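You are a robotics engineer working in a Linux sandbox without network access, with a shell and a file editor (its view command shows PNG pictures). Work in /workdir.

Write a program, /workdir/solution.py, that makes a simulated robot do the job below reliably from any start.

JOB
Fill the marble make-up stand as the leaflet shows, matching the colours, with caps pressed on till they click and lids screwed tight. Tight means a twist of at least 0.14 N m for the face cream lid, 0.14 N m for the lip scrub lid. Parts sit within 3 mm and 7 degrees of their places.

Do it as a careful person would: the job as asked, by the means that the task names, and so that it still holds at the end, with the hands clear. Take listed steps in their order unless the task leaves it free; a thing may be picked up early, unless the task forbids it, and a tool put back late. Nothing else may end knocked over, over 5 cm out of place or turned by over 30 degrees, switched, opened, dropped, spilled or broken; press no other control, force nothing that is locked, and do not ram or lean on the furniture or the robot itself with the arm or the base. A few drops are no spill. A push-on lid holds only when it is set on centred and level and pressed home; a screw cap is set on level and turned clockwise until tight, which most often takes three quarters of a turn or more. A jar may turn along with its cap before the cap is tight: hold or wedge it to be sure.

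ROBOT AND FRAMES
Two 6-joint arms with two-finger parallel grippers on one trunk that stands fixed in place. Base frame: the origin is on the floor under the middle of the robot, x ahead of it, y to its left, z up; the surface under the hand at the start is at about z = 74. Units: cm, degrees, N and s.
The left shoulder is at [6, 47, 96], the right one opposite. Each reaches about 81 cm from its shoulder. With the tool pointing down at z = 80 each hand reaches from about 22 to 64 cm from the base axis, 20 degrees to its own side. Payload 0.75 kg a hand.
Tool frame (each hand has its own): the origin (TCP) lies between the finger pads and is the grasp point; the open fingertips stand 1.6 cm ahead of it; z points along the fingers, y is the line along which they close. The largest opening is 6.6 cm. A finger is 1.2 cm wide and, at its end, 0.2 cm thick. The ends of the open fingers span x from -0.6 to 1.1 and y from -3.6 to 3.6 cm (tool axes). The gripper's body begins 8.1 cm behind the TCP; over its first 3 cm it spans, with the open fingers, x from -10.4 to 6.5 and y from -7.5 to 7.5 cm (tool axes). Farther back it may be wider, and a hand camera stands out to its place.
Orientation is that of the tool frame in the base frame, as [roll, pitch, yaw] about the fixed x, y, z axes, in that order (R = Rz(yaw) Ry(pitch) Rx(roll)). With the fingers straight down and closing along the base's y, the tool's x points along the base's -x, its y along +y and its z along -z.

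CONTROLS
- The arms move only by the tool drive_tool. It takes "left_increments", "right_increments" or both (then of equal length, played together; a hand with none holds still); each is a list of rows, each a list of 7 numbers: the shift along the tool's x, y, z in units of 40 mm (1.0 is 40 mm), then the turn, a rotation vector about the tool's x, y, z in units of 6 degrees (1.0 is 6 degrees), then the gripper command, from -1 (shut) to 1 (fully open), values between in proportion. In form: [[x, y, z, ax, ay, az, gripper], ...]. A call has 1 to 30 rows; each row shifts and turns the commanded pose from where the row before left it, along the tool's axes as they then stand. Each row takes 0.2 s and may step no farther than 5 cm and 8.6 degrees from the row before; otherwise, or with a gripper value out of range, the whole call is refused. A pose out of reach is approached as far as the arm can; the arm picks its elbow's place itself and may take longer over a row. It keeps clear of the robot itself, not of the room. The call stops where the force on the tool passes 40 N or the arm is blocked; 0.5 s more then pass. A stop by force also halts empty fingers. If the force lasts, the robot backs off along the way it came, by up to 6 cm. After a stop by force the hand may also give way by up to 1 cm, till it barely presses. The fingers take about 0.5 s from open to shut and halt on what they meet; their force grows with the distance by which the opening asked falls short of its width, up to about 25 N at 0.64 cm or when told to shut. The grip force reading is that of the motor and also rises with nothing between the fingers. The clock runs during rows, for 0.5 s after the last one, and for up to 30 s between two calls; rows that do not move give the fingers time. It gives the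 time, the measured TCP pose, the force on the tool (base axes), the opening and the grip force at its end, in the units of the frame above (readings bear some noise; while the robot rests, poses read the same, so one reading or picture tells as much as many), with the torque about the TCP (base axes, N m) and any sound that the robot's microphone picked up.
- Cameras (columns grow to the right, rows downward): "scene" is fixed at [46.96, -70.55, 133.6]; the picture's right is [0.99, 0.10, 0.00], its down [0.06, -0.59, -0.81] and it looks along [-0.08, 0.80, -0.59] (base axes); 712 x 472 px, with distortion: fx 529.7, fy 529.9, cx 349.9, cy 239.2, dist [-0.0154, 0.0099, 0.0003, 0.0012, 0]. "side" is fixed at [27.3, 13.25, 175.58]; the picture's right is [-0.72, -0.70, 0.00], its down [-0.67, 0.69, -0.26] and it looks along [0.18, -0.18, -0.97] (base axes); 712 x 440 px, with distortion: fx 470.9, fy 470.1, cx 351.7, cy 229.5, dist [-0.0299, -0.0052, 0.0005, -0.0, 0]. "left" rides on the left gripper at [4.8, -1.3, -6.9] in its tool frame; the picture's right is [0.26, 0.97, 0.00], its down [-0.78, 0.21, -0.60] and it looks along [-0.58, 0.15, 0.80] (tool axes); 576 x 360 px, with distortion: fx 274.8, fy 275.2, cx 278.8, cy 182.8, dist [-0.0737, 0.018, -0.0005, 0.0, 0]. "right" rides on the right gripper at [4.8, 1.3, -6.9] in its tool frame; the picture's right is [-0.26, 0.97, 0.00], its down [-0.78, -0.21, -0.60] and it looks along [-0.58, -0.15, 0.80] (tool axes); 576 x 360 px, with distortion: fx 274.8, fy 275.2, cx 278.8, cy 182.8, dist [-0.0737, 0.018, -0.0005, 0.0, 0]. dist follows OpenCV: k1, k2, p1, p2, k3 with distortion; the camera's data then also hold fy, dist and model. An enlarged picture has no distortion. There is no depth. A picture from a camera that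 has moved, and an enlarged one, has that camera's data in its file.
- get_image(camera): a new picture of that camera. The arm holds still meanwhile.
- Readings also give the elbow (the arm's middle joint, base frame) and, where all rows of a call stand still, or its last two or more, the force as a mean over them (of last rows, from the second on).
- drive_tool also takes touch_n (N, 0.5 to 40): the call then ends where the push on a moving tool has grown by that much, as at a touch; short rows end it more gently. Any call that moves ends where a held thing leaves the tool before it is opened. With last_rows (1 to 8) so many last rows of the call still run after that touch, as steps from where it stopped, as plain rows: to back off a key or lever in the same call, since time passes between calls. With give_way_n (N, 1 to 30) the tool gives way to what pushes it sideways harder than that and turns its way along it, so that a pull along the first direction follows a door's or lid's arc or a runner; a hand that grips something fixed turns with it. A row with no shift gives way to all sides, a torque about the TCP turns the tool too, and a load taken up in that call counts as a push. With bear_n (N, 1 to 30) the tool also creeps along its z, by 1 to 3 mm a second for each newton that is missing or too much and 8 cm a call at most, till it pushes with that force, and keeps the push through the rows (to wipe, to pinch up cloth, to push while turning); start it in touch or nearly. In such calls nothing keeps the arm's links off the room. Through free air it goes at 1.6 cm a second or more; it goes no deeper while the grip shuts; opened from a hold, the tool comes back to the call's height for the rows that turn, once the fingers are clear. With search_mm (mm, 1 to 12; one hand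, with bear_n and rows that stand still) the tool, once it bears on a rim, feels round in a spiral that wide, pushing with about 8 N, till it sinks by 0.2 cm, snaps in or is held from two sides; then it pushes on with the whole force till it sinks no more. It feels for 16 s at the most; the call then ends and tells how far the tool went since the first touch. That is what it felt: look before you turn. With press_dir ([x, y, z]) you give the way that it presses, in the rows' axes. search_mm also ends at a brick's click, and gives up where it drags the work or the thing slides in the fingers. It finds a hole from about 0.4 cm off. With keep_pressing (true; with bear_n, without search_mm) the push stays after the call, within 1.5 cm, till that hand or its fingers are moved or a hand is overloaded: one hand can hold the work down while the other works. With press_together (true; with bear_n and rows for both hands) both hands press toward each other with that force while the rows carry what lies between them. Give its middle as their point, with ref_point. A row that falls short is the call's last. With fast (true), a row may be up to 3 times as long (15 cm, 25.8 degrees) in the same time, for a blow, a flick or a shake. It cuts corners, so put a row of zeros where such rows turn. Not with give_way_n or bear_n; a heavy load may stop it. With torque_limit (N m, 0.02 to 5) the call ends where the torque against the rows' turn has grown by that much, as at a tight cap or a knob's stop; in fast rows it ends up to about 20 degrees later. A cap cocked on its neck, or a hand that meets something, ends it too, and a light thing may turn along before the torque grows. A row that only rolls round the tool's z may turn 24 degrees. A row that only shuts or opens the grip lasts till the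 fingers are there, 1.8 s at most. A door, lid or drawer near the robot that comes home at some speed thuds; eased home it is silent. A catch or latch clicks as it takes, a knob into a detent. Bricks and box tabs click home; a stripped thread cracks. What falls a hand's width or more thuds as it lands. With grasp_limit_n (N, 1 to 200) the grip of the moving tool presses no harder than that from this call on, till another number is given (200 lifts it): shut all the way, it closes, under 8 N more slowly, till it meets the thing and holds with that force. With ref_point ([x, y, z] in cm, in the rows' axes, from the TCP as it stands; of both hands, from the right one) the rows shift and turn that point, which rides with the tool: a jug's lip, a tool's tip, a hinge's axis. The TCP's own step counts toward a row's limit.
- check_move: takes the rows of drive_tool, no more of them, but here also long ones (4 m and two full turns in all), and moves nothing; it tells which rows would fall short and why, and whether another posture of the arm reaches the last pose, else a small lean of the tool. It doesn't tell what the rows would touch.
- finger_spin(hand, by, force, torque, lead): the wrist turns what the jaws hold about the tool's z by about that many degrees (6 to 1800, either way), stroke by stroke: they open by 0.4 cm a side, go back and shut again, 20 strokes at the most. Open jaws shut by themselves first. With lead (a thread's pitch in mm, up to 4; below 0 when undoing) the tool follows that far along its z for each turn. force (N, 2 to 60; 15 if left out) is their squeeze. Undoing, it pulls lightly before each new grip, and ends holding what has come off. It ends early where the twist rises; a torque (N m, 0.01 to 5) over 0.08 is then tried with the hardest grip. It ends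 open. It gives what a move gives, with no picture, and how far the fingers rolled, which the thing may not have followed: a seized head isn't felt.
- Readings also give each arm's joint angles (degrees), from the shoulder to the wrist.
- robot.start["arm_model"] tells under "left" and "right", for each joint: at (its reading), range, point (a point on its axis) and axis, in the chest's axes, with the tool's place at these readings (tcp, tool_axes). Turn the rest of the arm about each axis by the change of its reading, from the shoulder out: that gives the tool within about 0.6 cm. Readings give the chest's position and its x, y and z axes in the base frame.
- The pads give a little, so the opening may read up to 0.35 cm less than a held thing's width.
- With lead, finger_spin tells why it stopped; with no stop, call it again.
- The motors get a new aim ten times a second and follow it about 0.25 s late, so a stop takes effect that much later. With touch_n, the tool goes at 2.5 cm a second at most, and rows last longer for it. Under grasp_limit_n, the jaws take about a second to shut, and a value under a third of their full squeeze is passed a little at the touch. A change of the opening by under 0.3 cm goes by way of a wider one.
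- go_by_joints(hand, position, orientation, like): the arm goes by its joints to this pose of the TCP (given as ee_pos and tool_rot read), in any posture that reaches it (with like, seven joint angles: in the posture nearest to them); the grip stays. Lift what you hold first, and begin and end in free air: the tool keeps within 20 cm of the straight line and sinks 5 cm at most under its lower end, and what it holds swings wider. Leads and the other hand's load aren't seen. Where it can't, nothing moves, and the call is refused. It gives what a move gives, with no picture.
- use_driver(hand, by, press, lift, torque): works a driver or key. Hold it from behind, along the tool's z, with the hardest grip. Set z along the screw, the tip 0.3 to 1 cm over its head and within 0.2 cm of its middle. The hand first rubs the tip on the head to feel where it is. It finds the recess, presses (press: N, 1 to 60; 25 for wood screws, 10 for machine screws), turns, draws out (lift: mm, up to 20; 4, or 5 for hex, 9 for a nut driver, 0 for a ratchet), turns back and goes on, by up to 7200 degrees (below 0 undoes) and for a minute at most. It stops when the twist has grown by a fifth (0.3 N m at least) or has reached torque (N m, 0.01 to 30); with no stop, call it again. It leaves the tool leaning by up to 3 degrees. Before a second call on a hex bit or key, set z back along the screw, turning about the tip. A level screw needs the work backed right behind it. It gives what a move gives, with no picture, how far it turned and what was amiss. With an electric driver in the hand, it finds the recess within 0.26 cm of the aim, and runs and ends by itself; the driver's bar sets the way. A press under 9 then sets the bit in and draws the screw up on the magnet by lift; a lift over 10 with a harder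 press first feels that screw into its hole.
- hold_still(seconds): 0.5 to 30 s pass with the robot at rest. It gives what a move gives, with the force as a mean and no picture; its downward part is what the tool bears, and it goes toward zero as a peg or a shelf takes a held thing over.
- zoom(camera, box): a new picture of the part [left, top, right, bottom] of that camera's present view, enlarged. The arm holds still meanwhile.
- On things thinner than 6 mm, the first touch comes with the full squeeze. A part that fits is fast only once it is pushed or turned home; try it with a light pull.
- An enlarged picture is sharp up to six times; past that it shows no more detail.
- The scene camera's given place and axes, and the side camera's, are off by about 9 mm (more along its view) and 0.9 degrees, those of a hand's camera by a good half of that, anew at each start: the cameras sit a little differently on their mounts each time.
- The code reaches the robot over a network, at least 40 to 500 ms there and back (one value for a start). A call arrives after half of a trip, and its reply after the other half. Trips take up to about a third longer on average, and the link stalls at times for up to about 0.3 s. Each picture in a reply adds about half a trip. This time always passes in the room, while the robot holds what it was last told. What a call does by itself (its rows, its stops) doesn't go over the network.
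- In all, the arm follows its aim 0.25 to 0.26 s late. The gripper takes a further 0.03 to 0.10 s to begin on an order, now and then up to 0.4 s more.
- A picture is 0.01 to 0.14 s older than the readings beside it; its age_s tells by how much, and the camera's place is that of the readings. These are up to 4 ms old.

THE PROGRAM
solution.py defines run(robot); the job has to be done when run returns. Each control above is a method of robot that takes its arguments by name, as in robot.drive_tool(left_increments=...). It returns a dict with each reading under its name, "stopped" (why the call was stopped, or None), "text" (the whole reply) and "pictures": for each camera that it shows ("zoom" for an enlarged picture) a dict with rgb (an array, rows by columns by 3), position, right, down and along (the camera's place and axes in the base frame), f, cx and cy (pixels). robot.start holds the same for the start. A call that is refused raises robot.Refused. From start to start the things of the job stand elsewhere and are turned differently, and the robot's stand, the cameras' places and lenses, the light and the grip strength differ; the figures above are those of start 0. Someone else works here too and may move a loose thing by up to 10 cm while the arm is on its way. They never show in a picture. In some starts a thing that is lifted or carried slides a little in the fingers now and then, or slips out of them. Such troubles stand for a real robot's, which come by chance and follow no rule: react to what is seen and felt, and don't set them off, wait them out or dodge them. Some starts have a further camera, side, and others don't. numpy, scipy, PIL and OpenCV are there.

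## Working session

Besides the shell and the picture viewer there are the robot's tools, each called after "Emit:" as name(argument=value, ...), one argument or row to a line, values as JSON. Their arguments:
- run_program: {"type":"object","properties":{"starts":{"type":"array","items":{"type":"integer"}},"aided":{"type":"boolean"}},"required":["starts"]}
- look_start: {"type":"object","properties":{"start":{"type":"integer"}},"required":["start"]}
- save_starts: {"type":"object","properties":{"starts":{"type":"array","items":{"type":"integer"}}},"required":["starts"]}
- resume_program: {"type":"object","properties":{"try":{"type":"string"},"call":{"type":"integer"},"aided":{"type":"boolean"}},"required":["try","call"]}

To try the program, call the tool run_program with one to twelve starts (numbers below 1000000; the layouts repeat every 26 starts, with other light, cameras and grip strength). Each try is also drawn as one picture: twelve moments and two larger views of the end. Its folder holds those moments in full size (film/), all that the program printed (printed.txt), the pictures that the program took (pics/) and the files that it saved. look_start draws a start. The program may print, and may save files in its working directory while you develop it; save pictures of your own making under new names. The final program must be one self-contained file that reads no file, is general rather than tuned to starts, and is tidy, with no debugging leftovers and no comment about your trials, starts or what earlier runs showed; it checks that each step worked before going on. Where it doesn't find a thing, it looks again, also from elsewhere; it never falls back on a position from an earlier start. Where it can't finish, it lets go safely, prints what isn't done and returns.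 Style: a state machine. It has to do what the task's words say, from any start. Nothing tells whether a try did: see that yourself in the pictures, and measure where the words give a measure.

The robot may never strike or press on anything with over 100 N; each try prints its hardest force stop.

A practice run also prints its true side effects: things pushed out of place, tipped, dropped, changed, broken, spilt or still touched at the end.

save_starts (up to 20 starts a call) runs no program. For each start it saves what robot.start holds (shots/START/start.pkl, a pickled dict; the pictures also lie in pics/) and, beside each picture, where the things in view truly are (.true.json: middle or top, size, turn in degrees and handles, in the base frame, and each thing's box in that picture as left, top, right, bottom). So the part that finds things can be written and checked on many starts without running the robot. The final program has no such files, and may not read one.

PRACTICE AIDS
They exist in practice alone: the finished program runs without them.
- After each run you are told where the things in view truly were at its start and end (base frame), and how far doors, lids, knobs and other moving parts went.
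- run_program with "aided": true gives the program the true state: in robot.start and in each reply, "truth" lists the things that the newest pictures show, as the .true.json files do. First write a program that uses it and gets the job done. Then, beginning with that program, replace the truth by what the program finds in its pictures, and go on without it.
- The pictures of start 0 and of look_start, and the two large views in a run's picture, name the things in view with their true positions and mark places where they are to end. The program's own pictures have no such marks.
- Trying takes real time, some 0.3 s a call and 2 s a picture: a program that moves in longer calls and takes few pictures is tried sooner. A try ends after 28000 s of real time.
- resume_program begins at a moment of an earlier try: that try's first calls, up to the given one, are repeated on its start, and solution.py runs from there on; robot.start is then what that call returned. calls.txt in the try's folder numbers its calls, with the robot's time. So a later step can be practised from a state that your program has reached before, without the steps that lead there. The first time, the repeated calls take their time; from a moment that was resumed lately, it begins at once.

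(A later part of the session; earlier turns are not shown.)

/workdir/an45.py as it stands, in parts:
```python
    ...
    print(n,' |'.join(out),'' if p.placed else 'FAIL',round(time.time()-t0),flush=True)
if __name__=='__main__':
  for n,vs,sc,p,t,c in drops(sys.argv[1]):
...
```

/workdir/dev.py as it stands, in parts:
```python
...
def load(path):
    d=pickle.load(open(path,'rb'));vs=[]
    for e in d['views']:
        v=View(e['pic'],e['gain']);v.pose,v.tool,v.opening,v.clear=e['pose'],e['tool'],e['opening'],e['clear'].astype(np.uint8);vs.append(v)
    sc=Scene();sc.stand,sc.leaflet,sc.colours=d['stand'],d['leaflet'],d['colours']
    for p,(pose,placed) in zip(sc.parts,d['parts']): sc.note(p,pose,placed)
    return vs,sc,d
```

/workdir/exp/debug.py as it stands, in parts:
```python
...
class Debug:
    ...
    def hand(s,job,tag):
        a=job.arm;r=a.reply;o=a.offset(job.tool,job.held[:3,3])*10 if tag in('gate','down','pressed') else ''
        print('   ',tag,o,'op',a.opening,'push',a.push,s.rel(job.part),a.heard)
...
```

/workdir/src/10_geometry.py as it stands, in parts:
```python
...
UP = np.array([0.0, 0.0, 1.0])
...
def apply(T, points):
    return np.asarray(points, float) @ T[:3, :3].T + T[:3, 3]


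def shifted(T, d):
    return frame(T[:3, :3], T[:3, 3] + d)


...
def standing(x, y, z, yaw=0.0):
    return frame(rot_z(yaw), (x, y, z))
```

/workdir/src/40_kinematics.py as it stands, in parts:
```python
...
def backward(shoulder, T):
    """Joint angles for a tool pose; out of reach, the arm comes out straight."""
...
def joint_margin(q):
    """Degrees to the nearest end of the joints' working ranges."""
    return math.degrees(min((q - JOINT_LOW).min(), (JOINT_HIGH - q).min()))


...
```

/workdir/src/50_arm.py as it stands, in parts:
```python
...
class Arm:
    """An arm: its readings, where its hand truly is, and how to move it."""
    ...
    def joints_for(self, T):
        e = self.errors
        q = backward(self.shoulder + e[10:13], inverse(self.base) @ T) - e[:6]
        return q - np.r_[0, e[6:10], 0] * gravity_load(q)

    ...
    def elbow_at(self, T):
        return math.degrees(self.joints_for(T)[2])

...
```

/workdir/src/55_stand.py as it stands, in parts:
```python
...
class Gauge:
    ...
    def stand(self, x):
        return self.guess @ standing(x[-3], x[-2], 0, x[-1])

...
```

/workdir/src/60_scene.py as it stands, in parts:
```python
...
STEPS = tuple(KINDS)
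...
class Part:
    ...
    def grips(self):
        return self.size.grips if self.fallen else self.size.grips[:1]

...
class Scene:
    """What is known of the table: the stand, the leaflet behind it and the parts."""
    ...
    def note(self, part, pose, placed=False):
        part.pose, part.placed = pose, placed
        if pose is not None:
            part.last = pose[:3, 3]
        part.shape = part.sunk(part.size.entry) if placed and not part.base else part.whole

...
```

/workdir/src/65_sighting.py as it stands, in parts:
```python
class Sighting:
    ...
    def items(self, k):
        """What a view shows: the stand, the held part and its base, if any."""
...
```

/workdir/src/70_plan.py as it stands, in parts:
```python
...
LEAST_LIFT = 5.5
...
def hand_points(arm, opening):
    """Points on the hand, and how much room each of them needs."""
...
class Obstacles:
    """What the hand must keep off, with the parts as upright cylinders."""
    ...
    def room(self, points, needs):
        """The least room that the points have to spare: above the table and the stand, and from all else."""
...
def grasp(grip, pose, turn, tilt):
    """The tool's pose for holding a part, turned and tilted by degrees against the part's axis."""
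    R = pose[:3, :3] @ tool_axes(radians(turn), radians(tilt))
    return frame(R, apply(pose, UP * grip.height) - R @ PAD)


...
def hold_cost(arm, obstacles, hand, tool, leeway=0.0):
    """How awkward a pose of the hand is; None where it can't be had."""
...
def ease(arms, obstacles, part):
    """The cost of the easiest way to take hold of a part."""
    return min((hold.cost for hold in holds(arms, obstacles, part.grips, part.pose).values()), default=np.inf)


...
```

```bash
cd /workdir; cp old/final_a.py solution.py; for s in $(seq 39 48); do echo -n "$s: "; grep -h -E 'LEAF|found' runs/024_start$s/printed.txt | tr '\n' ' '; echo; done
```

```text
39:     found yellow lid 0.91 [ 70.3 -17.2  74.7] lean 0 err 1.09 TRUE [69.2, -17.4, 74.7] foot 74.0 tilt 0 yaw -118.0     found purple cap 0.90 [ 35.9 -19.   75.9] lean 0 err 1.11 TRUE [34.8, -18.9, 75.9] foot 74.0 tilt 0 yaw -110.0     found teal lid 0.88 [58.7 35.5 74.8] lean 0 err 0.58 TRUE [58.1, 35.5, 74.7] foot 74.0 tilt 0 yaw -113.0     found red cap 0.85 [ 55.7 -20.7  75.9] lean 0 err 1.03 TRUE [54.7, -20.6, 75.9] foot 74.0 tilt 0 yaw -82.0     found orange cap 0.81 [ 40.6 -14.   75.9] lean 0 err 1.01 TRUE [39.6, -13.9, 75.9] foot 74.0 tilt 0 yaw -104.0     found pink cap 0.81 [ 58.  -30.9  76. ] lean 0 err 1.07 TRUE [56.9, -31.0, 75.9] foot 74.0 tilt 0 yaw -56.0     found red lipstick 0.74 [56.  24.2 77.3] lean 0 err 0.76 TRUE [55.2, 24.1, 77.2] foot 74.0 tilt 0 yaw -70.0     found pink lipstick 0.73 [43.9 17.8 77.2] lean 0 err 0.76 TRUE [43.1, 17.9, 77.2] foot 74.0 tilt 0 yaw -80.0     found yellow pot 0.72 [62.4 25.2 76. ] lean 0 err 0.74 TRUE [61.7, 25.1, 75.8] foot 74.0 tilt 0 yaw -105.0     found purple lipstick 0.72 [48.8 26.4 77.2] lean 0 err 0.72 TRUE [48.1, 26.4, 77.2] foot 74.0 tilt 0 yaw -108.0     found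 brown lipstick 0.69 [50.8 30.8 77.3] lean 0 err 0.61 TRUE [50.2, 30.8, 77.2] foot 74.0 tilt 0 yaw -85.0     found orange lipstick 0.68 [38.4 26.3 77.1] lean 0 err 0.76 TRUE [37.6, 26.4, 77.2] foot 74.0 tilt 0 yaw -84.0     found brush 0.65 [70.9 -8.4 77.9] lean 0 err 1.05 TRUE [69.9, -8.4, 78.1] foot 74.0 tilt 0 yaw -91.0     found brown cap 0.63 [ 47.2 -12.8  75.9] lean 0 err 1.01 TRUE [46.2, -12.7, 75.9] foot 74.0 tilt 0 yaw -100.0     found teal pot 0.60 [ 59.3 -13.3  75.8] lean 0 err 1.03 TRUE [58.3, -13.4, 75.8] foot 74.0 tilt 0 yaw -65.0 LEAF [76.  6.] -85 STAND [56.5  5.8 74. ] missing [] 
40:     found yellow lid 0.94 [ 72.6 -24.5  74.7] lean 0 err 1.00 TRUE [71.8, -25.2, 74.7] foot 74.0 tilt 0 yaw -71.0     found teal lid 0.90 [63.2 39.2 74.6] lean 0 err 0.60 TRUE [63.2, 38.6, 74.7] foot 74.0 tilt 0 yaw -77.0     found purple cap 0.89 [ 35.3 -13.7  75.9] lean 0 err 0.81 TRUE [34.6, -14.1, 75.9] foot 74.0 tilt 0 yaw -125.0     found red cap 0.88 [ 56.9 -21.   75.8] lean 0 err 0.92 TRUE [56.2, -21.6, 75.9] foot 74.0 tilt 0 yaw -55.0     found pink cap 0.85 [ 54.5 -30.8  75.9] lean 0 err 1.03 TRUE [53.6, -31.3, 75.9] foot 74.0 tilt 0 yaw -83.0     found orange cap 0.82 [38.8 -4.4 76. ] lean 0 err 0.65 TRUE [38.4, -4.9, 75.9] foot 74.0 tilt 0 yaw -128.0     found pink lipstick 0.76 [40.1 22.6 77.2] lean 0 err 0.55 TRUE [39.9, 22.1, 77.2] foot 74.0 tilt 0 yaw -67.0     found purple lipstick 0.75 [56.1 24.3 77.1] lean 0 err 0.67 TRUE [55.9, 23.7, 77.2] foot 74.0 tilt 0 yaw -126.0     found brown cap 0.74 [42.1 -8.9 76. ] lean 0 err 0.73 TRUE [41.7, -9.5, 75.9] foot 74.0 tilt 0 yaw -102.0     found yellow pot 0.74 [65.1 28.7 75.8] lean 0 err 0.72 TRUE [65.0, 28.0, 75.8] foot 74.0 tilt 0 yaw -92.0     found brush 0.73 [68.3 -3.5 77.9] lean 0 err 0.84 TRUE [67.9, -4.2,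 78.1] foot 74.0 tilt 0 yaw -80.0     found brown lipstick 0.71 [54.  35.3 77.1] lean 0 err 0.61 TRUE [53.9, 34.7, 77.2] foot 74.0 tilt 0 yaw -108.0     found red lipstick 0.71 [59.  30.  77.1] lean 0 err 0.66 TRUE [58.9, 29.4, 77.2] foot 74.0 tilt 0 yaw -74.0     found orange lipstick 0.66 [37.7 31.6 77.1] lean 0 err 0.51 TRUE [37.5, 31.1, 77.2] foot 74.0 tilt 0 yaw -116.0     found teal pot 0.65 [ 60.1 -14.1  75.7] lean 0 err 0.86 TRUE [59.5, -14.7, 75.8] foot 74.0 tilt 0 yaw -77.0 LEAF [73. 25.] -93 STAND [54.4  5.7 74. ] missing [] 
41:     found teal lid 0.90 [59.4 50.9 74.8] lean 0 err 0.55 TRUE [59.3, 50.4, 74.7] foot 74.0 tilt 0 yaw -103.0     found yellow lid 0.87 [ 65.5 -16.2  74.9] lean 0 err 1.24 TRUE [64.5, -17.0, 74.7] foot 74.0 tilt 0 yaw -123.0     found red cap 0.84 [58.2 -1.5 75.9] lean 0 err 0.95 TRUE [57.5, -2.2, 75.9] foot 74.0 tilt 0 yaw -60.0     found purple cap 0.84 [43.8 -7.1 76. ] lean 0 err 0.96 TRUE [43.0, -7.6, 75.9] foot 74.0 tilt 0 yaw -50.0     found red lipstick 0.77 [41.3 30.4 77.2] lean 0 err 0.73 TRUE [40.9, 29.8, 77.2] foot 74.0 tilt 0 yaw -125.0     found pink cap 0.77 [ 58.4 -19.6  76.1] lean 0 err 1.08 TRUE [57.5, -20.2, 75.9] foot 74.0 tilt 0 yaw -58.0     found orange cap 0.74 [56.4 -9.3 76. ] lean 0 err 1.04 TRUE [55.6, -9.9, 75.9] foot 74.0 tilt 0 yaw -55.0     found brush 0.73 [66.6 -1.2 78. ] lean 0 err 0.92 TRUE [66.0, -1.8, 78.1] foot 74.0 tilt 0 yaw -95.0     found pink lipstick 0.73 [56.5 38.4 77.2] lean 0 err 0.68 TRUE [56.2, 37.8, 77.2] foot 74.0 tilt 0 yaw -97.0     found brown cap 0.73 [42.   2.3 75.7] lean 0 err 0.84 TRUE [41.3, 1.8, 75.9] foot 74.0 tilt 0 yaw -85.0     found purple lipstick 0.71 [54.7 42.7 77.2] lean 0 err 0.69 TRUE [54.5, 42.1, 77.2] foot 74.0 tilt 0 yaw -82.0     found orange lipstick 0.69 [40.3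 36.4 77.1] lean 0 err 0.70 TRUE [39.9, 35.8, 77.2] foot 74.0 tilt 0 yaw -117.0     found yellow pot 0.68 [61.9 35.1 76. ] lean 0 err 0.72 TRUE [61.6, 34.5, 75.8] foot 74.0 tilt 0 yaw -107.0     found brown lipstick 0.66 [34.7 38.2 77.2] lean 0 err 0.67 TRUE [34.3, 37.7, 77.2] foot 74.0 tilt 0 yaw -65.0     found teal pot 0.63 [63.3 -7.6 75.8] lean 0 err 1.13 TRUE [62.6, -8.5, 75.8] foot 74.0 tilt 0 yaw -66.0 LEAF [73.  7.] -93 STAND [56.7 16.6 74. ] missing [] 
42:     found yellow lid 0.93 [ 68.8 -27.8  74.7] lean 0 err 0.96 TRUE [68.1, -28.5, 74.7] foot 74.0 tilt 0 yaw -82.0     found teal lid 0.90 [69.3 31.1 74.8] lean 0 err 0.73 TRUE [69.3, 30.4, 74.7] foot 74.0 tilt 0 yaw -115.0     found pink cap 0.88 [ 41.8 -14.2  75.9] lean 0 err 0.71 TRUE [41.3, -14.7, 75.9] foot 74.0 tilt 0 yaw -78.0     found red cap 0.87 [ 52.  -23.7  75.9] lean 0 err 0.82 TRUE [51.4, -24.2, 75.9] foot 74.0 tilt 0 yaw -85.0     found purple cap 0.86 [ 60.2 -25.8  75.8] lean 0 err 0.89 TRUE [59.6, -26.4, 75.9] foot 74.0 tilt 0 yaw -71.0     found orange cap 0.84 [ 56.7 -20.1  75.9] lean 0 err 0.81 TRUE [56.2, -20.7, 75.9] foot 74.0 tilt 0 yaw -112.0     found yellow pot 0.74 [58.7 27.1 75.9] lean 0 err 0.63 TRUE [58.6, 26.5, 75.8] foot 74.0 tilt 0 yaw -117.0     found brown cap 0.74 [ 54.1 -14.2  75.9] lean 0 err 0.83 TRUE [53.6, -14.8, 75.9] foot 74.0 tilt 0 yaw -57.0     found pink lipstick 0.71 [40.3 27.5 77.2] lean 0 err 0.55 TRUE [40.2, 27.0, 77.2] foot 74.0 tilt 0 yaw -118.0     found teal pot 0.71 [ 62.2 -18.5  75.7] lean 0 err 0.91 TRUE [61.7, -19.2, 75.8] foot 74.0 tilt 0 yaw -78.0     found purple lipstick 0.71 [51.8 27.3 77.3] lean 0 err 0.57 TRUE [51.7, 26.7, 77.2] foot 74.0 tilt 0 yaw -113.0     found brush 0.71 [ 68.4 -12.1  78. ] lean 0 err 0.88 TRUE [67.9, -12.8, 78.1] foot 74.0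 tilt 0 yaw -94.0     found red lipstick 0.69 [41.3 19.6 77.2] lean 0 err 0.51 TRUE [41.1, 19.1, 77.2] foot 74.0 tilt 0 yaw -96.0     found orange lipstick 0.69 [48.1 39.1 77.1] lean 0 err 0.52 TRUE [48.1, 38.6, 77.2] foot 74.0 tilt 0 yaw -82.0     found brown lipstick 0.63 [34.  18.6 77.2] lean 0 err 0.40 TRUE [33.8, 18.3, 77.2] foot 74.0 tilt 0 yaw -52.0 LEAF [73.  0.] -91 STAND [56.4  5.8 74. ] missing [] 
43:     found teal lid 0.92 [59.2 26.2 74.6] lean 0 err 0.64 TRUE [59.8, 26.5, 74.7] foot 74.0 tilt 0 yaw -63.0     found yellow lid 0.91 [ 71.  -24.8  74.8] lean 0 err 0.93 TRUE [71.8, -24.4, 74.7] foot 74.0 tilt 0 yaw -117.0     found purple cap 0.88 [ 33.8 -28.6  75.9] lean 0 err 0.96 TRUE [34.8, -28.5, 75.9] foot 74.0 tilt 0 yaw -80.0     found pink cap 0.86 [ 42.5 -26.8  75.9] lean 0 err 0.87 TRUE [43.4, -26.7, 75.9] foot 74.0 tilt 0 yaw -56.0     found red cap 0.86 [ 50.1 -29.9  75.9] lean 0 err 0.95 TRUE [51.0, -29.7, 75.9] foot 74.0 tilt 0 yaw -80.0     found orange cap 0.82 [ 37.9 -24.   75.9] lean 0 err 0.90 TRUE [38.8, -23.9, 75.9] foot 74.0 tilt 0 yaw -61.0     found yellow pot 0.77 [59.2 17.5 75.7] lean 0 err 0.73 TRUE [59.9, 17.8, 75.8] foot 74.0 tilt 0 yaw -119.0     found purple lipstick 0.74 [51.8 24.1 77.1] lean 0 err 0.54 TRUE [52.3, 24.3, 77.2] foot 74.0 tilt 0 yaw -94.0     found teal pot 0.73 [ 60.  -24.7  75.8] lean 0 err 0.85 TRUE [60.8, -24.4, 75.8] foot 74.0 tilt 0 yaw -119.0     found pink lipstick 0.72 [37.  14.7 77.2] lean 0 err 0.63 TRUE [37.6, 14.8, 77.2] foot 74.0 tilt 0 yaw -118.0     found orange lipstick 0.72 [50.5 31.9 77.1] lean 0 err 0.50 TRUE [50.9, 32.1, 77.2] foot 74.0 tilt 0 yaw -92.0     found brown cap 0.71 [ 59.7 -30.4  75.9] lean 0 err 0.95 TRUE [60.6, -30.1, 75.9] foot 74.0 tilt 0 yaw -88.0     found brush 0.71 [ 68.  -16.8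  78.1] lean 0 err 0.93 TRUE [68.9, -16.4, 78.1] foot 74.0 tilt 0 yaw -105.0     found red lipstick 0.70 [51.3 14.3 77.1] lean 0 err 0.63 TRUE [51.8, 14.6, 77.2] foot 74.0 tilt 0 yaw -86.0     found brown lipstick 0.66 [41.1 19.5 77.2] lean 0 err 0.57 TRUE [41.6, 19.7, 77.2] foot 74.0 tilt 0 yaw -76.0 LEAF [72.  6.] -75 STAND [50.8 -4.6 74. ] missing [] 
44:     found yellow lid 0.91 [ 69.5 -25.8  74.8] lean 0 err 0.92 TRUE [68.6, -25.9, 74.7] foot 74.0 tilt 0 yaw -88.0     found teal lid 0.91 [56.2 39.1 74.8] lean 0 err 0.43 TRUE [55.8, 39.0, 74.7] foot 74.0 tilt 0 yaw -94.0     found red cap 0.85 [ 56.5 -24.7  76. ] lean 0 err 0.86 TRUE [55.7, -24.8, 75.9] foot 74.0 tilt 0 yaw -98.0     found pink cap 0.85 [ 40.4 -17.9  76. ] lean 0 err 0.85 TRUE [39.6, -17.8, 75.9] foot 74.0 tilt 0 yaw -128.0     found purple cap 0.84 [ 48.6 -14.2  76. ] lean 0 err 0.80 TRUE [47.8, -14.2, 75.9] foot 74.0 tilt 0 yaw -77.0     found orange cap 0.82 [39.5 -3.1 75.9] lean 0 err 0.70 TRUE [38.8, -3.1, 75.9] foot 74.0 tilt 0 yaw -104.0     found brush 0.76 [ 61.6 -15.3  78.1] lean 0 err 0.80 TRUE [60.8, -15.4, 78.1] foot 74.0 tilt 0 yaw -123.0     found yellow pot 0.76 [65.5 27.8 75.9] lean 0 err 0.49 TRUE [65.0, 27.7, 75.8] foot 74.0 tilt 0 yaw -87.0     found orange lipstick 0.74 [51.7 27.8 77.2] lean 0 err 0.60 TRUE [51.1, 27.7, 77.2] foot 74.0 tilt 0 yaw -91.0     found pink lipstick 0.72 [37.1 14.8 77.2] lean 0 err 0.67 TRUE [36.4, 14.9, 77.2] foot 74.0 tilt 0 yaw -126.0     found teal pot 0.72 [ 67.7 -18.9  75.9] lean 0 err 0.78 TRUE [67.0, -19.1, 75.8] foot 74.0 tilt 0 yaw -89.0     found brown lipstick 0.72 [42.2 29.4 77.2] lean 0 err 0.54 TRUE [41.7, 29.4, 77.2] foot 74.0 tilt 0 yaw -118.0     found red lipstick 0.71 [45.2 16.4 77.2] lean 0 err 0.61 TRUE [44.6, 16.4, 77.2] foot 74.0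 tilt 0 yaw -61.0     found purple lipstick 0.70 [43.7 21.8 77.2] lean 0 err 0.63 TRUE [43.1, 21.8, 77.2] foot 74.0 tilt 0 yaw -129.0     found brown cap 0.66 [ 52.7 -12.1  75.9] lean 0 err 0.85 TRUE [51.9, -12.2, 75.9] foot 74.0 tilt 0 yaw -57.0 LEAF [74.  3.] -87 STAND [57.1  6.1 74. ] missing [] 
45:     found yellow lid 0.94 [ 56.9 -29.9  74.7] lean 0 err 0.68 TRUE [56.3, -30.1, 74.7] foot 74.0 tilt 0 yaw -71.0     found teal lid 0.90 [58.  40.2 74.8] lean 0 err 0.42 TRUE [57.6, 40.1, 74.7] foot 74.0 tilt 0 yaw -110.0     found red cap 0.89 [ 57.4 -21.   75.9] lean 0 err 0.67 TRUE [56.8, -21.2, 75.9] foot 74.0 tilt 0 yaw -88.0     found purple cap 0.85 [ 46.2 -16.4  75.9] lean 0 err 0.63 TRUE [45.6, -16.5, 75.9] foot 74.0 tilt 0 yaw -127.0     found pink cap 0.85 [ 61.8 -24.2  75.9] lean 0 err 0.63 TRUE [61.2, -24.4, 75.9] foot 74.0 tilt 0 yaw -80.0     found orange cap 0.81 [ 38.9 -11.7  76. ] lean 0 err 0.60 TRUE [38.3, -11.8, 75.9] foot 74.0 tilt 0 yaw -130.0     found brush 0.74 [ 58.3 -12.7  78. ] lean 0 err 0.63 TRUE [57.7, -12.9, 78.1] foot 74.0 tilt 0 yaw -101.0     found teal pot 0.73 [ 64.7 -18.8  75.8] lean 0 err 0.52 TRUE [64.2, -19.0, 75.8] foot 74.0 tilt 0 yaw -82.0     found brown cap 0.72 [ 48.4 -11.8  75.9] lean 0 err 0.57 TRUE [47.8, -11.9, 75.9] foot 74.0 tilt 0 yaw -91.0     found yellow pot 0.72 [60.4 29.8 76. ] lean 0 err 0.50 TRUE [60.0, 29.6, 75.8] foot 74.0 tilt 0 yaw -93.0     found red lipstick 0.70 [55.3 28.4 77.3] lean 0 err 0.46 TRUE [54.9, 28.3, 77.2] foot 74.0 tilt 0 yaw -81.0     found pink lipstick 0.69 [34.9 16.9 77.2] lean 0 err 0.50 TRUE [34.4, 16.9, 77.2] foot 74.0 tilt 0 yaw -59.0     found orange lipstick 0.69 [39.6 34.9 77.1] lean 0 err 0.54 TRUE [39.1, 34.8, 77.2] foot 74.0 tilt 0 yaw -113.0     found brown lipstick 0.67 [44.8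 19.7 77.2] lean 0 err 0.54 TRUE [44.3, 19.7, 77.2] foot 74.0 tilt 0 yaw -73.0     found purple lipstick 0.66 [52.4 36.8 77.2] lean 0 err 0.47 TRUE [51.9, 36.7, 77.2] foot 74.0 tilt 0 yaw -53.0 LEAF [73. 12.] -87 STAND [56.8  6.1 74. ] missing [] 
46:     found yellow lid 0.94 [ 63.7 -25.5  74.7] lean 0 err 1.88 TRUE [62.1, -26.5, 74.7] foot 74.0 tilt 0 yaw -56.0     found teal lid 0.92 [60.2 40.2 74.7] lean 0 err 1.03 TRUE [59.9, 39.2, 74.7] foot 74.0 tilt 0 yaw -76.0     found red cap 0.87 [ 54.  -23.2  75.9] lean 0 err 1.88 TRUE [52.4, -24.2, 75.9] foot 74.0 tilt 0 yaw -95.0     found purple cap 0.87 [ 40.4 -14.1  75.9] lean 0 err 1.57 TRUE [39.0, -14.9, 75.9] foot 74.0 tilt 0 yaw -108.0     found pink cap 0.86 [ 46.9 -25.2  75.9] lean 0 err 1.87 TRUE [45.2, -26.0, 75.9] foot 74.0 tilt 0 yaw -59.0     found orange cap 0.80 [ 45.7 -14.9  75.9] lean 0 err 1.72 TRUE [44.2, -15.8, 75.9] foot 74.0 tilt 0 yaw -79.0     found pink lipstick 0.74 [49.7 25.7 77.2] lean 0 err 1.02 TRUE [49.0, 24.9, 77.2] foot 74.0 tilt 0 yaw -63.0     found yellow pot 0.74 [63.9 28.7 75.9] lean 0 err 1.18 TRUE [63.4, 27.6, 75.8] foot 74.0 tilt 0 yaw -66.0     found teal pot 0.73 [ 60.7 -13.2  75.8] lean 0 err 1.67 TRUE [59.4, -14.2, 75.8] foot 74.0 tilt 0 yaw -53.0     found brown cap 0.73 [ 51.9 -12.8  75.8] lean 0 err 1.66 TRUE [50.5, -13.7, 75.9] foot 74.0 tilt 0 yaw -52.0     found purple lipstick 0.71 [53.5 35.2 77.2] lean 0 err 1.03 TRUE [53.0, 34.3, 77.2] foot 74.0 tilt 0 yaw -111.0     found red lipstick 0.70 [56.1 25.9 77.3] lean 0 err 1.10 TRUE [55.5, 25.0, 77.2] foot 74.0 tilt 0 yaw -68.0     found brush 0.70 [ 67.6 -17.1  77.9] lean 0 err 1.85 TRUE [66.1, -18.2, 78.1] foot 74.0 tilt 0 yaw -116.0     found orange lipstick 0.69 [51.7 41.5 77.2] lean 0 err 0.95 TRUE [51.3, 40.6, 77.2] foot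 74.0 tilt 0 yaw -92.0     found brown lipstick 0.63 [37.8 23.4 77.1] lean 0 err 0.97 TRUE [37.0, 22.8, 77.2] foot 74.0 tilt 0 yaw -102.0 LEAF [73. 19.] -95 STAND [59.2  7.5 74. ] missing [] 
47: LEAF [70. 16.] -87 STAND [51.8  8.2 74. ] missing [] 
48:     found yellow lid 0.92 [ 59.9 -23.6  74.7] lean 0 err 1.98 TRUE [58.2, -24.6, 74.7] foot 74.0 tilt 0 yaw -92.0     found red cap 0.90 [ 43.6 -10.8  75.9] lean 0 err 1.65 TRUE [42.2, -11.6, 75.9] foot 74.0 tilt 0 yaw -71.0     found teal lid 0.87 [53.3 32.9 74.9] lean 0 err 1.17 TRUE [52.5, 32.1, 74.7] foot 74.0 tilt 0 yaw -72.0     found pink cap 0.86 [ 42.2 -16.7  75.9] lean 0 err 1.69 TRUE [40.7, -17.4, 75.9] foot 74.0 tilt 0 yaw -93.0     found purple cap 0.84 [47.9 -9.6 75.9] lean 0 err 1.70 TRUE [46.4, -10.4, 75.9] foot 74.0 tilt 0 yaw -97.0     found orange cap 0.81 [54.4 -9.5 75.9] lean 0 err 1.73 TRUE [52.9, -10.4, 75.9] foot 74.0 tilt 0 yaw -119.0     found yellow pot 0.75 [69.1 19.9 75.8] lean 0 err 1.48 TRUE [68.1, 18.8, 75.8] foot 74.0 tilt 0 yaw -115.0     found orange lipstick 0.75 [42.6 26.9 77.3] lean 0 err 1.23 TRUE [41.7, 26.1, 77.2] foot 74.0 tilt 0 yaw -102.0     found teal pot 0.73 [ 66.3 -18.1  75.8] lean 0 err 1.93 TRUE [64.7, -19.1, 75.8] foot 74.0 tilt 0 yaw -50.0     found brown cap 0.73 [ 56.7 -14.1  75.9] lean 0 err 1.78 TRUE [55.1, -14.9, 75.9] foot 74.0 tilt 0 yaw -70.0     found red lipstick 0.73 [41.8 15.8 77.2] lean 0 err 1.31 TRUE [40.7, 15.0, 77.2] foot 74.0 tilt 0 yaw -82.0     found pink lipstick 0.72 [50.5 26.7 77.3] lean 0 err 1.23 TRUE [49.6, 25.8, 77.2] foot 74.0 tilt 0 yaw -84.0     found brush 0.70 [ 71.4 -11.3  78. ] lean 0 err 1.85 TRUE [69.9, -12.3, 78.1] foot 74.0 tilt 0 yaw -76.0     found brown lipstick 0.68 [38.2 23.6 77.2] lean 0 err 1.25 TRUE [37.2, 22.9, 77.2] foot 74.0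 tilt 0 yaw -81.0     found purple lipstick 0.67 [66.2 30.  77.2] lean 0 err 1.29 TRUE [65.4, 29.0, 77.2] foot 74.0 tilt 0 yaw -128.0 LEAF [78. 13.] -91 STAND [54.6  8.7 74. ] missing [] 
```

```bash
cd /workdir && cat > an60.py <<'EOF'
from dev import *
class R: pass
def layout(run):
    d=pickle.load(open(f'runs/{run}/scene.pkl','rb'))
    r=R();r.start=d['start'];arms=[Arm(r,h) for h in('left','right')]
    for a,(e,b) in zip(arms,d['arms']): a.errors,a.base=e,b
    sc=Scene();sc.stand,sc.leaflet,sc.colours=d['stand'],d['leaflet'],d['colours']
    for p,pose in zip(sc.parts,d['parts']): sc.note(p,pose)
    return arms,sc
def why(arms,obstacles,part):
    rows=[]
    for arm in arms:
        grip=part.grips[0];hand=hand_points(arm,grip.opening)
        for tilt in range(-75,76,5):
            for turn in range(0,360,grip.pitch):
                tool=grasp(grip,part.pose,turn,tilt);q=arm.joints_for(tool)
                el=arm.elbow_at(shifted(tool,UP*LEAST_LIFT));m=joint_margin(q)
                if m<-8 or el<18: continue
                fl,ro=obstacles.room(apply(tool,hand[0]),hand[1])
                rows.append((min(min(fl,ro)*5,m,(el-33),61-abs(tilt)),arm.side,tilt,turn,round(m,1),round(el,1),round(fl,2),round(ro,2),hold_cost(arm,obstacles,hand,tool)))
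    rows.sort(key=lambda r:-r[0])
    for r in rows[:6]: print('   ',r)
if __name__=='__main__':
  for run,name in(('024_start40','brush'),('024_start48','yellow pot')):
    arms,sc=layout(run);part=[p for p in sc.parts if p.name==name][0]
    earlier=[o for o in sc.parts if STEPS.index(o.kind)<STEPS.index(part.kind)]
    print(run,'now',ease(arms,Obstacles(sc,part),part),'bare',ease(arms,Obstacles(sc,*sc.parts),part),'later',ease(arms,Obstacles(sc,*sc.parts,foreseen=earlier),part))
    print(' bare');why(arms,Obstacles(sc,*sc.parts),part)
    print(' later');why(arms,Obstacles(sc,*sc.parts,foreseen=earlier),part)
EOF
python3 an60.py
```

```text
024_start40 now inf bare inf later inf
 bare
    (-1.5905885645445372, 'right', -60, 210, -1.6, 42.9, np.float64(1.46), np.float64(6.52), None)
    (-2.090348516623641, 'right', 60, 30, -2.1, 40.6, np.float64(1.77), np.float64(6.5), None)
    (-2.6355456447764656, 'right', 60, 20, -2.6, 39.5, np.float64(1.77), np.float64(6.19), None)
    (np.float64(-3.302091727569362), 'right', -60, 200, -2.1, 41.9, np.float64(-0.66), np.float64(6.2), None)
    (-4, 'right', -65, 220, -3.1, 44.2, np.float64(1.11), np.float64(6.45), None)
    (-4, 'right', 65, 20, -1.5, 45.8, np.float64(0.97), np.float64(6.15), None)
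 later
    (-4, 'right', -65, 220, -3.1, 44.2, np.float64(1.11), np.float64(-0.45), None)
    (-4, 'right', 65, 40, -3.2, 42.5, np.float64(0.97), np.float64(-0.48), None)
    (-4.017777823196321, 'right', -60, 220, -4.0, 38.2, np.float64(2.34), np.float64(-0.45), None)
    (np.float64(-4.3646333883327495), 'right', -60, 200, -2.1, 41.9, np.float64(-0.66), np.float64(-0.87), None)
    (-4.422189767730479, 'right', -55, 200, -4.4, 33.2, np.float64(0.6), np.float64(-0.79), None)
    (np.float64(-4.481916944686603), 'right', -65, 200, -1.4, 47.4, np.float64(-0.9), np.float64(-0.88), None)
024_start48 now 5.191817074734311 bare 2.2932685643174047 later 6.199999072742889
 bare
    (5.662936387688405, 'left', 35, 270, 5.7, 50.3, np.float64(1.27), np.float64(6.75), np.float64(2.447915976307441))
    (np.float64(2.3011857026576084), 'left', 40, 270, 8.1, 58.1, np.float64(0.46), np.float64(6.76), np.float64(2.2932685643174047))
    (1.8434109442274869, 'left', 30, 270, 1.8, 39.8, np.float64(1.61), np.float64(6.74), np.float64(3.2247171813210564))
    (np.float64(-1.7849961667972107), 'left', 45, 270, 3.7, 64.4, np.float64(-0.36), np.float64(6.78), None)
    (np.float64(-5.895394394496147), 'left', 50, 270, -5.2, 69.5, np.float64(-1.18), np.float64(6.8), None)
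    (-13.17269226401795, 'left', 25, 270, -5.6, 19.8, np.float64(1.63), np.float64(6.74), None)
 later
    (np.float64(0.22369822270880024), 'left', 35, 270, 5.7, 50.3, np.float64(1.27), np.float64(0.04), np.float64(6.199999072742889))
    (np.float64(-0.08409619436957727), 'left', 40, 270, 8.1, 58.1, np.float64(0.46), np.float64(-0.02), None)
    (np.float64(-0.08755506000177271), 'left', 30, 270, 1.8, 39.8, np.float64(1.61), np.float64(-0.02), None)
    (np.float64(-1.7849961667972107), 'left', 45, 270, 3.7, 64.4, np.float64(-0.36), np.float64(-0.17), None)
    (np.float64(-5.895394394496147), 'left', 50, 270, -5.2, 69.5, np.float64(-1.18), np.float64(-0.66), None)
    (-13.17269226401795, 'left', 25, 270, -5.6, 19.8, np.float64(1.63), np.float64(0.03), None)
```

```bash
cd /workdir && python3 - <<'EOF'
from an60 import *
arms,sc=layout('024_start40')
am=arms[0].robot.start['arm_model']
for s in am: print(s,am[s]['range'] if isinstance(am[s],dict) else am[s])
print(arms[0].shoulder,arms[1].shoulder)
part=sc.parts[-1];grip=part.grips[0]
for arm in arms:
  for tilt in range(45,91,5):
    best=None
    for turn in range(0,360,10):
        tool=grasp(grip,part.pose,turn,tilt);q=arm.joints_for(tool)
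        m=joint_margin(q)
        if best is None or m>best[0]: best=(m,turn,np.degrees(q).round(0),arm.elbow_at(shifted(tool,UP*5.5)))
    print(arm.side,tilt,best)
print(arms[1].errors)
EOF
grep -n "JOINT_LOW\|JOINT_HIGH" -r src old/*.py | head -20; ls notes* *.md *.txt 2>/dev/null
```

```text
left [[-175.0, 175.0], [-104.0, 70.0], [0.0, 0.0], [2.0, 178.0], [-175.0, 175.0], [-105.0, 126.0], [-175.0, 175.0]]
right [[-175.0, 175.0], [-104.0, 70.0], [0.0, 0.0], [2.0, 178.0], [-175.0, 175.0], [-105.0, 126.0], [-175.0, 175.0]]
[ 6.   46.99 96.  ] [  6.   -47.01  96.  ]
left 45 (-12.492638232244646, 110, array([ -42.,   78.,   12.,   15.,  132., -151.]), 11.507363244543033)
left 50 (-12.492636389810928, 100, array([ -44.,   79.,   12.,   25.,  132., -139.]), 11.507364383522562)
left 55 (-12.929297968245107, 90, array([ -45.,   80.,   12.,   35.,  130., -128.]), 11.50736170631009)
left 60 (-13.836282828671637, 90, array([ -46.,   81.,   12.,   40.,  133., -125.]), 11.507367785609151)
left 65 (-14.807681461081474, 180, array([-30.,  82.,  12., -54., 133., 124.]), 11.50736852684119)
left 70 (-15.790148012363971, 180, array([-30.,  83.,  12., -59., 135., 121.]), 11.507373001461175)
left 75 (-16.880649752489813, 80, array([ -48.,   84.,   12.,   60.,  133., -111.]), 11.507368543732959)
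left 80 (-17.92621942820963, 80, array([ -48.,   85.,   12.,   66.,  134., -108.]), 11.507371776295765)
left 85 (-18.987508479361644, 80, array([ -48.,   86.,   12.,   71.,  136., -104.]), 11.50737434295745)
left 90 (-20.05928506791438, 80, array([ -48.,   87.,   12.,   77.,  137., -101.]), 11.507376226966887)
right 45 (-10.798195604773921, 30, array([34., 78., 13.,  2., 47., -3.]), 13.194536962421072)
right 50 (-11.43314883460702, 250, array([ 42.,  78.,  13., -37., 130., 135.]), 12.871233055466398)
right 55 (-5.090347407575347, 30, array([34., 72., 30.,  6., 26., -7.]), 30.475545363222487)
right 60 (-2.090348516623641, 30, array([ 34.,  69.,  39.,  14.,  16., -15.]), 40.57875096006675)
right 65 (-1.5099679744972143, 20, array([ 37.,  69.,  44., -67.,  12.,  71.]), 45.83369987701327)
right 70 (-1.517723500470061, 20, array([  37.,   69.,   47., -121.,   12.,  124.]), 50.02070978442346)
right 75 (-2.3584693962213352, 20, array([  37.,   69.,   49., -146.,   18.,  150.]), 52.68447268272664)
right 80 (-5.433056304950873, 40, array([  30.,   72.,   46.,  131.,   27., -137.]), 51.13202786002154)
right 85 (-7.66252821741407, 40, array([  30.,   75.,   45.,  139.,   32., -144.]), 51.321735810953655)
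right 90 (-10.607580152499976, 40, array([  30.,   78.,   43.,  145.,   37., -149.]), 50.3004607522851)
[-0.01  0.04 -0.01  0.04 -0.05 -0.05 -0.01 -0.02  0.    0.   -0.   -0.    0.45  0.26  0.21  0.35 -0.01 -0.01 -0.  ]
src/40_kinematics.py:8:JOINT_LOW = radians([-150, -90, 24, -150, 12, -165])
src/40_kinematics.py:9:JOINT_HIGH = radians([150, 67, 165, 150, 120, 165])
src/40_kinematics.py:43:    return math.degrees(min((q - JOINT_LOW).min(), (JOINT_HIGH - q).min()))
old/final_a.py:512:JOINT_LOW = radians([-150, -90, 24, -150, 12, -165])
old/final_a.py:513:JOINT_HIGH = radians([150, 67, 165, 150, 120, 165])
old/final_a.py:547:    return math.degrees(min((q - JOINT_LOW).min(), (JOINT_HIGH - q).min()))
```

```bash
cd /workdir && python3 - <<'EOF'
from an60 import *
np.set_printoptions(precision=3)
for s in range(39,49):
    arms,sc=layout(f'024_start{s}')
    print(s,[ (np.degrees(a.errors[:6]).round(1),np.degrees(a.errors[6:10]).round(1),apply(a.base,sc.stand[:3,3])-sc.stand[:3,3]) for a in arms[1:]])
arms,sc=layout('024_start40')
part=sc.parts[-1];grip=part.grips[0];arm=arms[1]
tool=grasp(grip,part.pose,20,65);print(tool,part.pose)
print(np.degrees(arm.joints_for(tool)),np.degrees(backward(arm.shoulder,tool)))
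EOF
cat src/55_stand.py
```

```text
39 [(array([ 1. ,  0.7, -0. , -2. , -0.1,  1.6]), array([-0.2, -0.1,  0.2,  0.1]), array([ 1.184, -0.074,  0.   ]))]
40 [(array([-0.4,  2.3, -0.6,  2.3, -2.7, -2.8]), array([-0.7, -1.4,  0.1,  0.1]), array([-0.803, -0.064,  0.   ]))]
41 [(array([-0.5, -0.2, -0.4,  1.9, -2.2, -0.4]), array([ 0.2, -0. ,  0. , -0.1]), array([-0.252,  0.349,  0.   ]))]
42 [(array([ 0. ,  0.3,  0. , -0.1,  1.3, -1.9]), array([-0. , -0. ,  0.1,  0. ]), array([0.85 , 0.576, 0.   ]))]
43 [(array([ 0.1, -0.5, -0.1, -0.4,  0.9,  0.5]), array([ 0.3,  0.2,  0.2, -0.1]), array([-0.394, -0.062,  0.   ]))]
44 [(array([ 0.5,  0.2, -0.1, -0.8,  1.2,  1.1]), array([ 0.1, -0.6,  0. ,  0.1]), array([ 1.015, -0.05 ,  0.   ]))]
45 [(array([ 0.6,  0.2,  0.5,  0.3, -0.3,  2.4]), array([-0. , -0.2, -0.1, -0. ]), array([ 1.262, -0.512,  0.   ]))]
46 [(array([ 1. ,  1.9, -0.4, -3.9,  1.5,  1.3]), array([-0.6, -0.8,  0. ,  0.2]), array([1.   , 1.342, 0.   ]))]
47 [(array([ 0.6,  0.5, -0.4, -1.3, -0.3, -1.9]), array([-0.1, -0.2,  0.1,  0.1]), array([-0.05 ,  0.047,  0.   ]))]
48 [(array([ 0.3,  1.4, -0. , -0.5,  2.6,  0.9]), array([-0.3, -1.1, -0.1,  0.1]), array([1.914, 0.705, 0.   ]))]
[[-0.373 -0.468  0.801 67.781]
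 [-0.198  0.884  0.424 -3.769]
 [-0.906 -0.    -0.423 81.766]
 [ 0.     0.     0.     1.   ]] [[ 0.99  -0.138  0.    68.31 ]
 [ 0.138  0.99   0.    -3.489]
 [-0.    -0.     1.    73.856]
 [ 0.     0.     0.     1.   ]]
[ 37.167  68.51   43.506 -67.389  11.657  71.444] [ 37.208  67.207  46.217 -77.58    8.615  81.397]


# ----------------------------------------------------------------- the stand

# Ways to look at the stand for measuring an arm: swing, tilt, distance, roll,
# and how far to the arm's own side of the stand's middle it aims.
MEASURING_VIEWS = [(20, 15, 22, -30, 0), (0, 15, 20, 30, 5), (-20, 30, 35, 0, 5), (-40, 45, 30, -30, 5),
                   (-20, 45, 27, 30, -5), (20, 45, 27, 0, -5), (40, 45, 27, 30, 5), (60, 15, 20, -30, 5),
                   (60, 15, 30, 30, 0), (20, 30, 22, 0, 0)]


def match_labels(view, allowed):
    """Picks the stand's labels out of the coloured patches: {place: (colour, pixel)} and the stand's pose."""
    colours, pixels, spots = [], [], []
    for colour in STICK_COLOURS + POT_COLOURS:
        middles, sizes = view.blobs(colour, view.clear)
        points, areas = view.on_level(middles, TABLE_Z + STAND_HEIGHT)
        for middle, point, area in zip(middles, points, sizes * areas):
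            if 1.2 < area < 7:
                colours.append(colour)
                pixels.append(middle)
                spots.append(complex(*point[:2]))
    spots = np.array(spots)
    model = np.array([complex(*place.label_spot) for place in PLACES])
    barred = np.array([[0 if c in choice else 99 for c in colours] for choice in allowed])
    best = (0, {}, None)
    for i, j in itertools.combinations(range(len(PLACES)), 2):
        for a, b in itertools.product(np.flatnonzero(barred[i] == 0), np.flatnonzero(barred[j] == 0)):
            factor = (spots[b] - spots[a]) / (model[j] - model[i])
            if not 0.8 < abs(factor) < 1.25:
                continue
            origin = spots[a] - factor * model[i]
            gaps = np.abs((origin + factor * model)[:, None] - spots) + barred
            found = {k: (colours[n], pixels[n]) for k, n in enumerate(gaps.argmin(axis=1)) if gaps[k, n] < 1.3}
            score = len({c for c, _ in found.values()}) - np.minimum(gaps.min(axis=1), 1.3).mean() / 2
            if score > best[0]:
                best = (score, found, standing(origin.real, origin.imag, TABLE_Z, np.angle(factor)))
    return best[1:]


def read_labels(views, stand):
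    """The colour of each place's label."""
    votes = np.zeros((len(PLACES), len(COLOURS)))
    names = list(COLOURS)
    for view in views:
        points = apply(inverse(view.pose) @ stand, [(*place.label_spot, STAND_HEIGHT) for place in PLACES])
        uv = view.project(points)
        seen = view.inside(uv) * sample(view.clear, uv)
        votes += seen[:, None] * np.array([view.share_at(name, uv) for name in names]).T
    orders = (a + b for a in itertools.permutations(STICK_COLOURS) for b in itertools.permutations(POT_COLOURS))
    return max(orders, key=lambda order: sum(votes[k, names.index(colour)] for k, colour in enumerate(order)))


class Gauge:
    """Finds an arm's errors from what its camera sees of its fingers and of the stand."""

    SIGMA = np.r_[ERROR_SIGMA, 3.0, 3.0, 0.2]

    def __init__(self, arm):
        self.arm = arm
        self.x, self.cov = np.zeros(len(self.SIGMA)), np.diag(self.SIGMA ** 2)
        self.items, self.views = [], []
        self.guess = self.shape = None

    def stand(self, x):
        return self.guess @ standing(x[-3], x[-2], 0, x[-1])

    def seen_from(self, view):
        return lambda x: inverse(self.arm.pose_at(view.q, x) @ self.arm.mount(x)) @ self.stand(x)

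    def adopt(self, fit, items):
        self.x, self.cov = fit.x, 4 * fit.cov
        self.items += items
        self.arm.errors = fit.x[:len(ERROR_SIGMA)]

    def add_fingers(self, views):
        items = [(v, finger_shape(v.opening), lambda x: inverse(self.arm.mount(x)), np.ones_like(v.clear))
                 for v in views]
        fit = fit_contours(items, self.SIGMA, (32, 20, 12, 6, 3, 2))
        if fit.share < 0.5:
            return False
        self.adopt(fit, items)
        self.cov = np.diag(self.SIGMA ** 2)
        self.cov[13:19, 13:19] = 4 * fit.cov[13:19, 13:19]
        return True

    def add_first(self, view, colours):
        """Finds the stand by its labels; their colours may be known or not."""
        found, self.guess = match_labels(view, [[c] for c in colours] if colours else [p.colours for p in PLACES])
        if len(found) < 5:
            return False
        self.shape = stand_shape(colours or [found[k][0] if k in found else None for k in range(len(PLACES))])
        points = np.array([(*PLACES[k].label_spot, STAND_HEIGHT) for k in found])
        pixels = np.array([pixel for _, pixel in found.values()])
        pose, firm = self.seen_from(view), np.linalg.cholesky(np.linalg.inv(self.cov)).T

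        def miss(x):
            return np.r_[(view.project(apply(pose(x), points)) - pixels).ravel(), firm @ (x - self.x)]
        return self.add(view, (5, 3, 2), least_squares(miss, self.x, loss="soft_l1").x)

    def add(self, view, reaches=(16, 9, 5, 3, 2), start=None):
        item = (view, self.shape, self.seen_from(view), view.clear)
        fit = fit_contours([item], self.cov, reaches, self.x, start)
        if fit.count < 40 or fit.share < 0.5:
            return False
        self.adopt(fit, [item])
        self.views.append(view)
        if len(self.views) in (3, 6):
            self.refit()
        return True

    def refit(self):
        self.adopt(fit_contours(self.items, self.SIGMA, (3, 2), start=self.x), [])
```

```bash
cd /workdir && cat > an61.py <<'EOF'
from an60 import *
import an40
arms,sc=an40.layout(0)
sc.stand=standing(200,0,74,0);sc.leaflet=standing(200,0,74,-np.pi/2)
ob=Obstacles(sc,*sc.parts)
arm=arms[0]
def feas(part,r,yaw,leeway):
    pose=standing(6+r,47,74,radians(yaw));grip=part.size.grips[0];hand=hand_points(arm,grip.opening)
    for tilt in range(20,71,5):
        for turn in ((0,) if part.kind=='pot' else (0,10,20)):
            if hold_cost(arm,ob,hand,grasp(grip,pose,turn,tilt),leeway) is not None: return tilt
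for kind in STEPS:
    part=[p for p in sc.parts if p.kind==kind][0]
    for yaw in ((0,15,30,45) if kind=='pot' else (0,)):
        out=[]
        for lw in (0,.4):
            rs=[(r,feas(part,r,yaw,lw)) for r in np.arange(60,80,.25)]
            out.append(max([x for x in rs if x[1]],default=None))
        print(kind,yaw,out)
# where things stand in the layouts seen
import collections
D=collections.defaultdict(list)
for k in range(23):
    TR={t['name']:t for f in glob.glob(f'shots/{k}/pics/*.true.json') for t in json.load(open(f))['things']}
    for n,t in TR.items():
        if 'stand' in n: continue
        x,y,_=t['centre'];s=1 if y>0 else -1
        r=np.hypot(x-6,y-47*s);b=np.degrees(np.arctan2(y-47*s,x-6))
        D[n.split()[-1]].append((round(float(r),1),k)+((round(float((t['yaw']-b+45)%90-45)),) if n.endswith('pot') else ()))
for k,v in D.items(): print(k,sorted(v,reverse=True)[:9])
EOF
python3 an61.py
```

```text
lipstick 0 [(np.float64(74.25), 60), (np.float64(75.0), 55)]
cap 0 [(np.float64(73.25), 55), (np.float64(74.25), 55)]
pot 0 [(np.float64(73.0), 50), (np.float64(74.25), 55)]
pot 15 [(np.float64(72.75), 55), (np.float64(73.5), 55)]
pot 30 [(np.float64(70.5), 55), (np.float64(71.25), 55)]
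pot 45 [(np.float64(67.25), 45), (np.float64(68.0), 50)]
lid 0 [(np.float64(72.25), 50), (np.float64(73.0), 50)]
brush 0 [(np.float64(75.5), 60), (np.float64(76.5), 60)]
lipstick [(62.1, 22), (59.3, 3), (56.1, 17), (55.8, 14), (55.1, 14), (55.1, 6), (55.1, 5), (55.0, 12), (54.9, 12)]
pot [(68.5, 15, -10), (68.4, 6, 12), (68.2, 22, -1), (67.4, 0, 10), (67.1, 18, -24), (66.7, 11, -9), (65.0, 22, 15), (64.6, 19, -18), (64.1, 6, -40)]
brush [(75.3, 14), (75.1, 15), (74.7, 13), (74.7, 2), (73.6, 4), (73.2, 12), (73.0, 10), (72.9, 6), (72.7, 22)]
cap [(68.3, 15), (63.6, 8), (62.3, 5), (61.9, 15), (60.5, 6), (60.0, 10), (59.7, 19), (59.5, 22), (59.5, 0)]
lid [(69.8, 13), (69.6, 17), (69.3, 14), (66.3, 3), (66.1, 18), (65.7, 15), (65.5, 16), (64.8, 16), (64.4, 2)]
```

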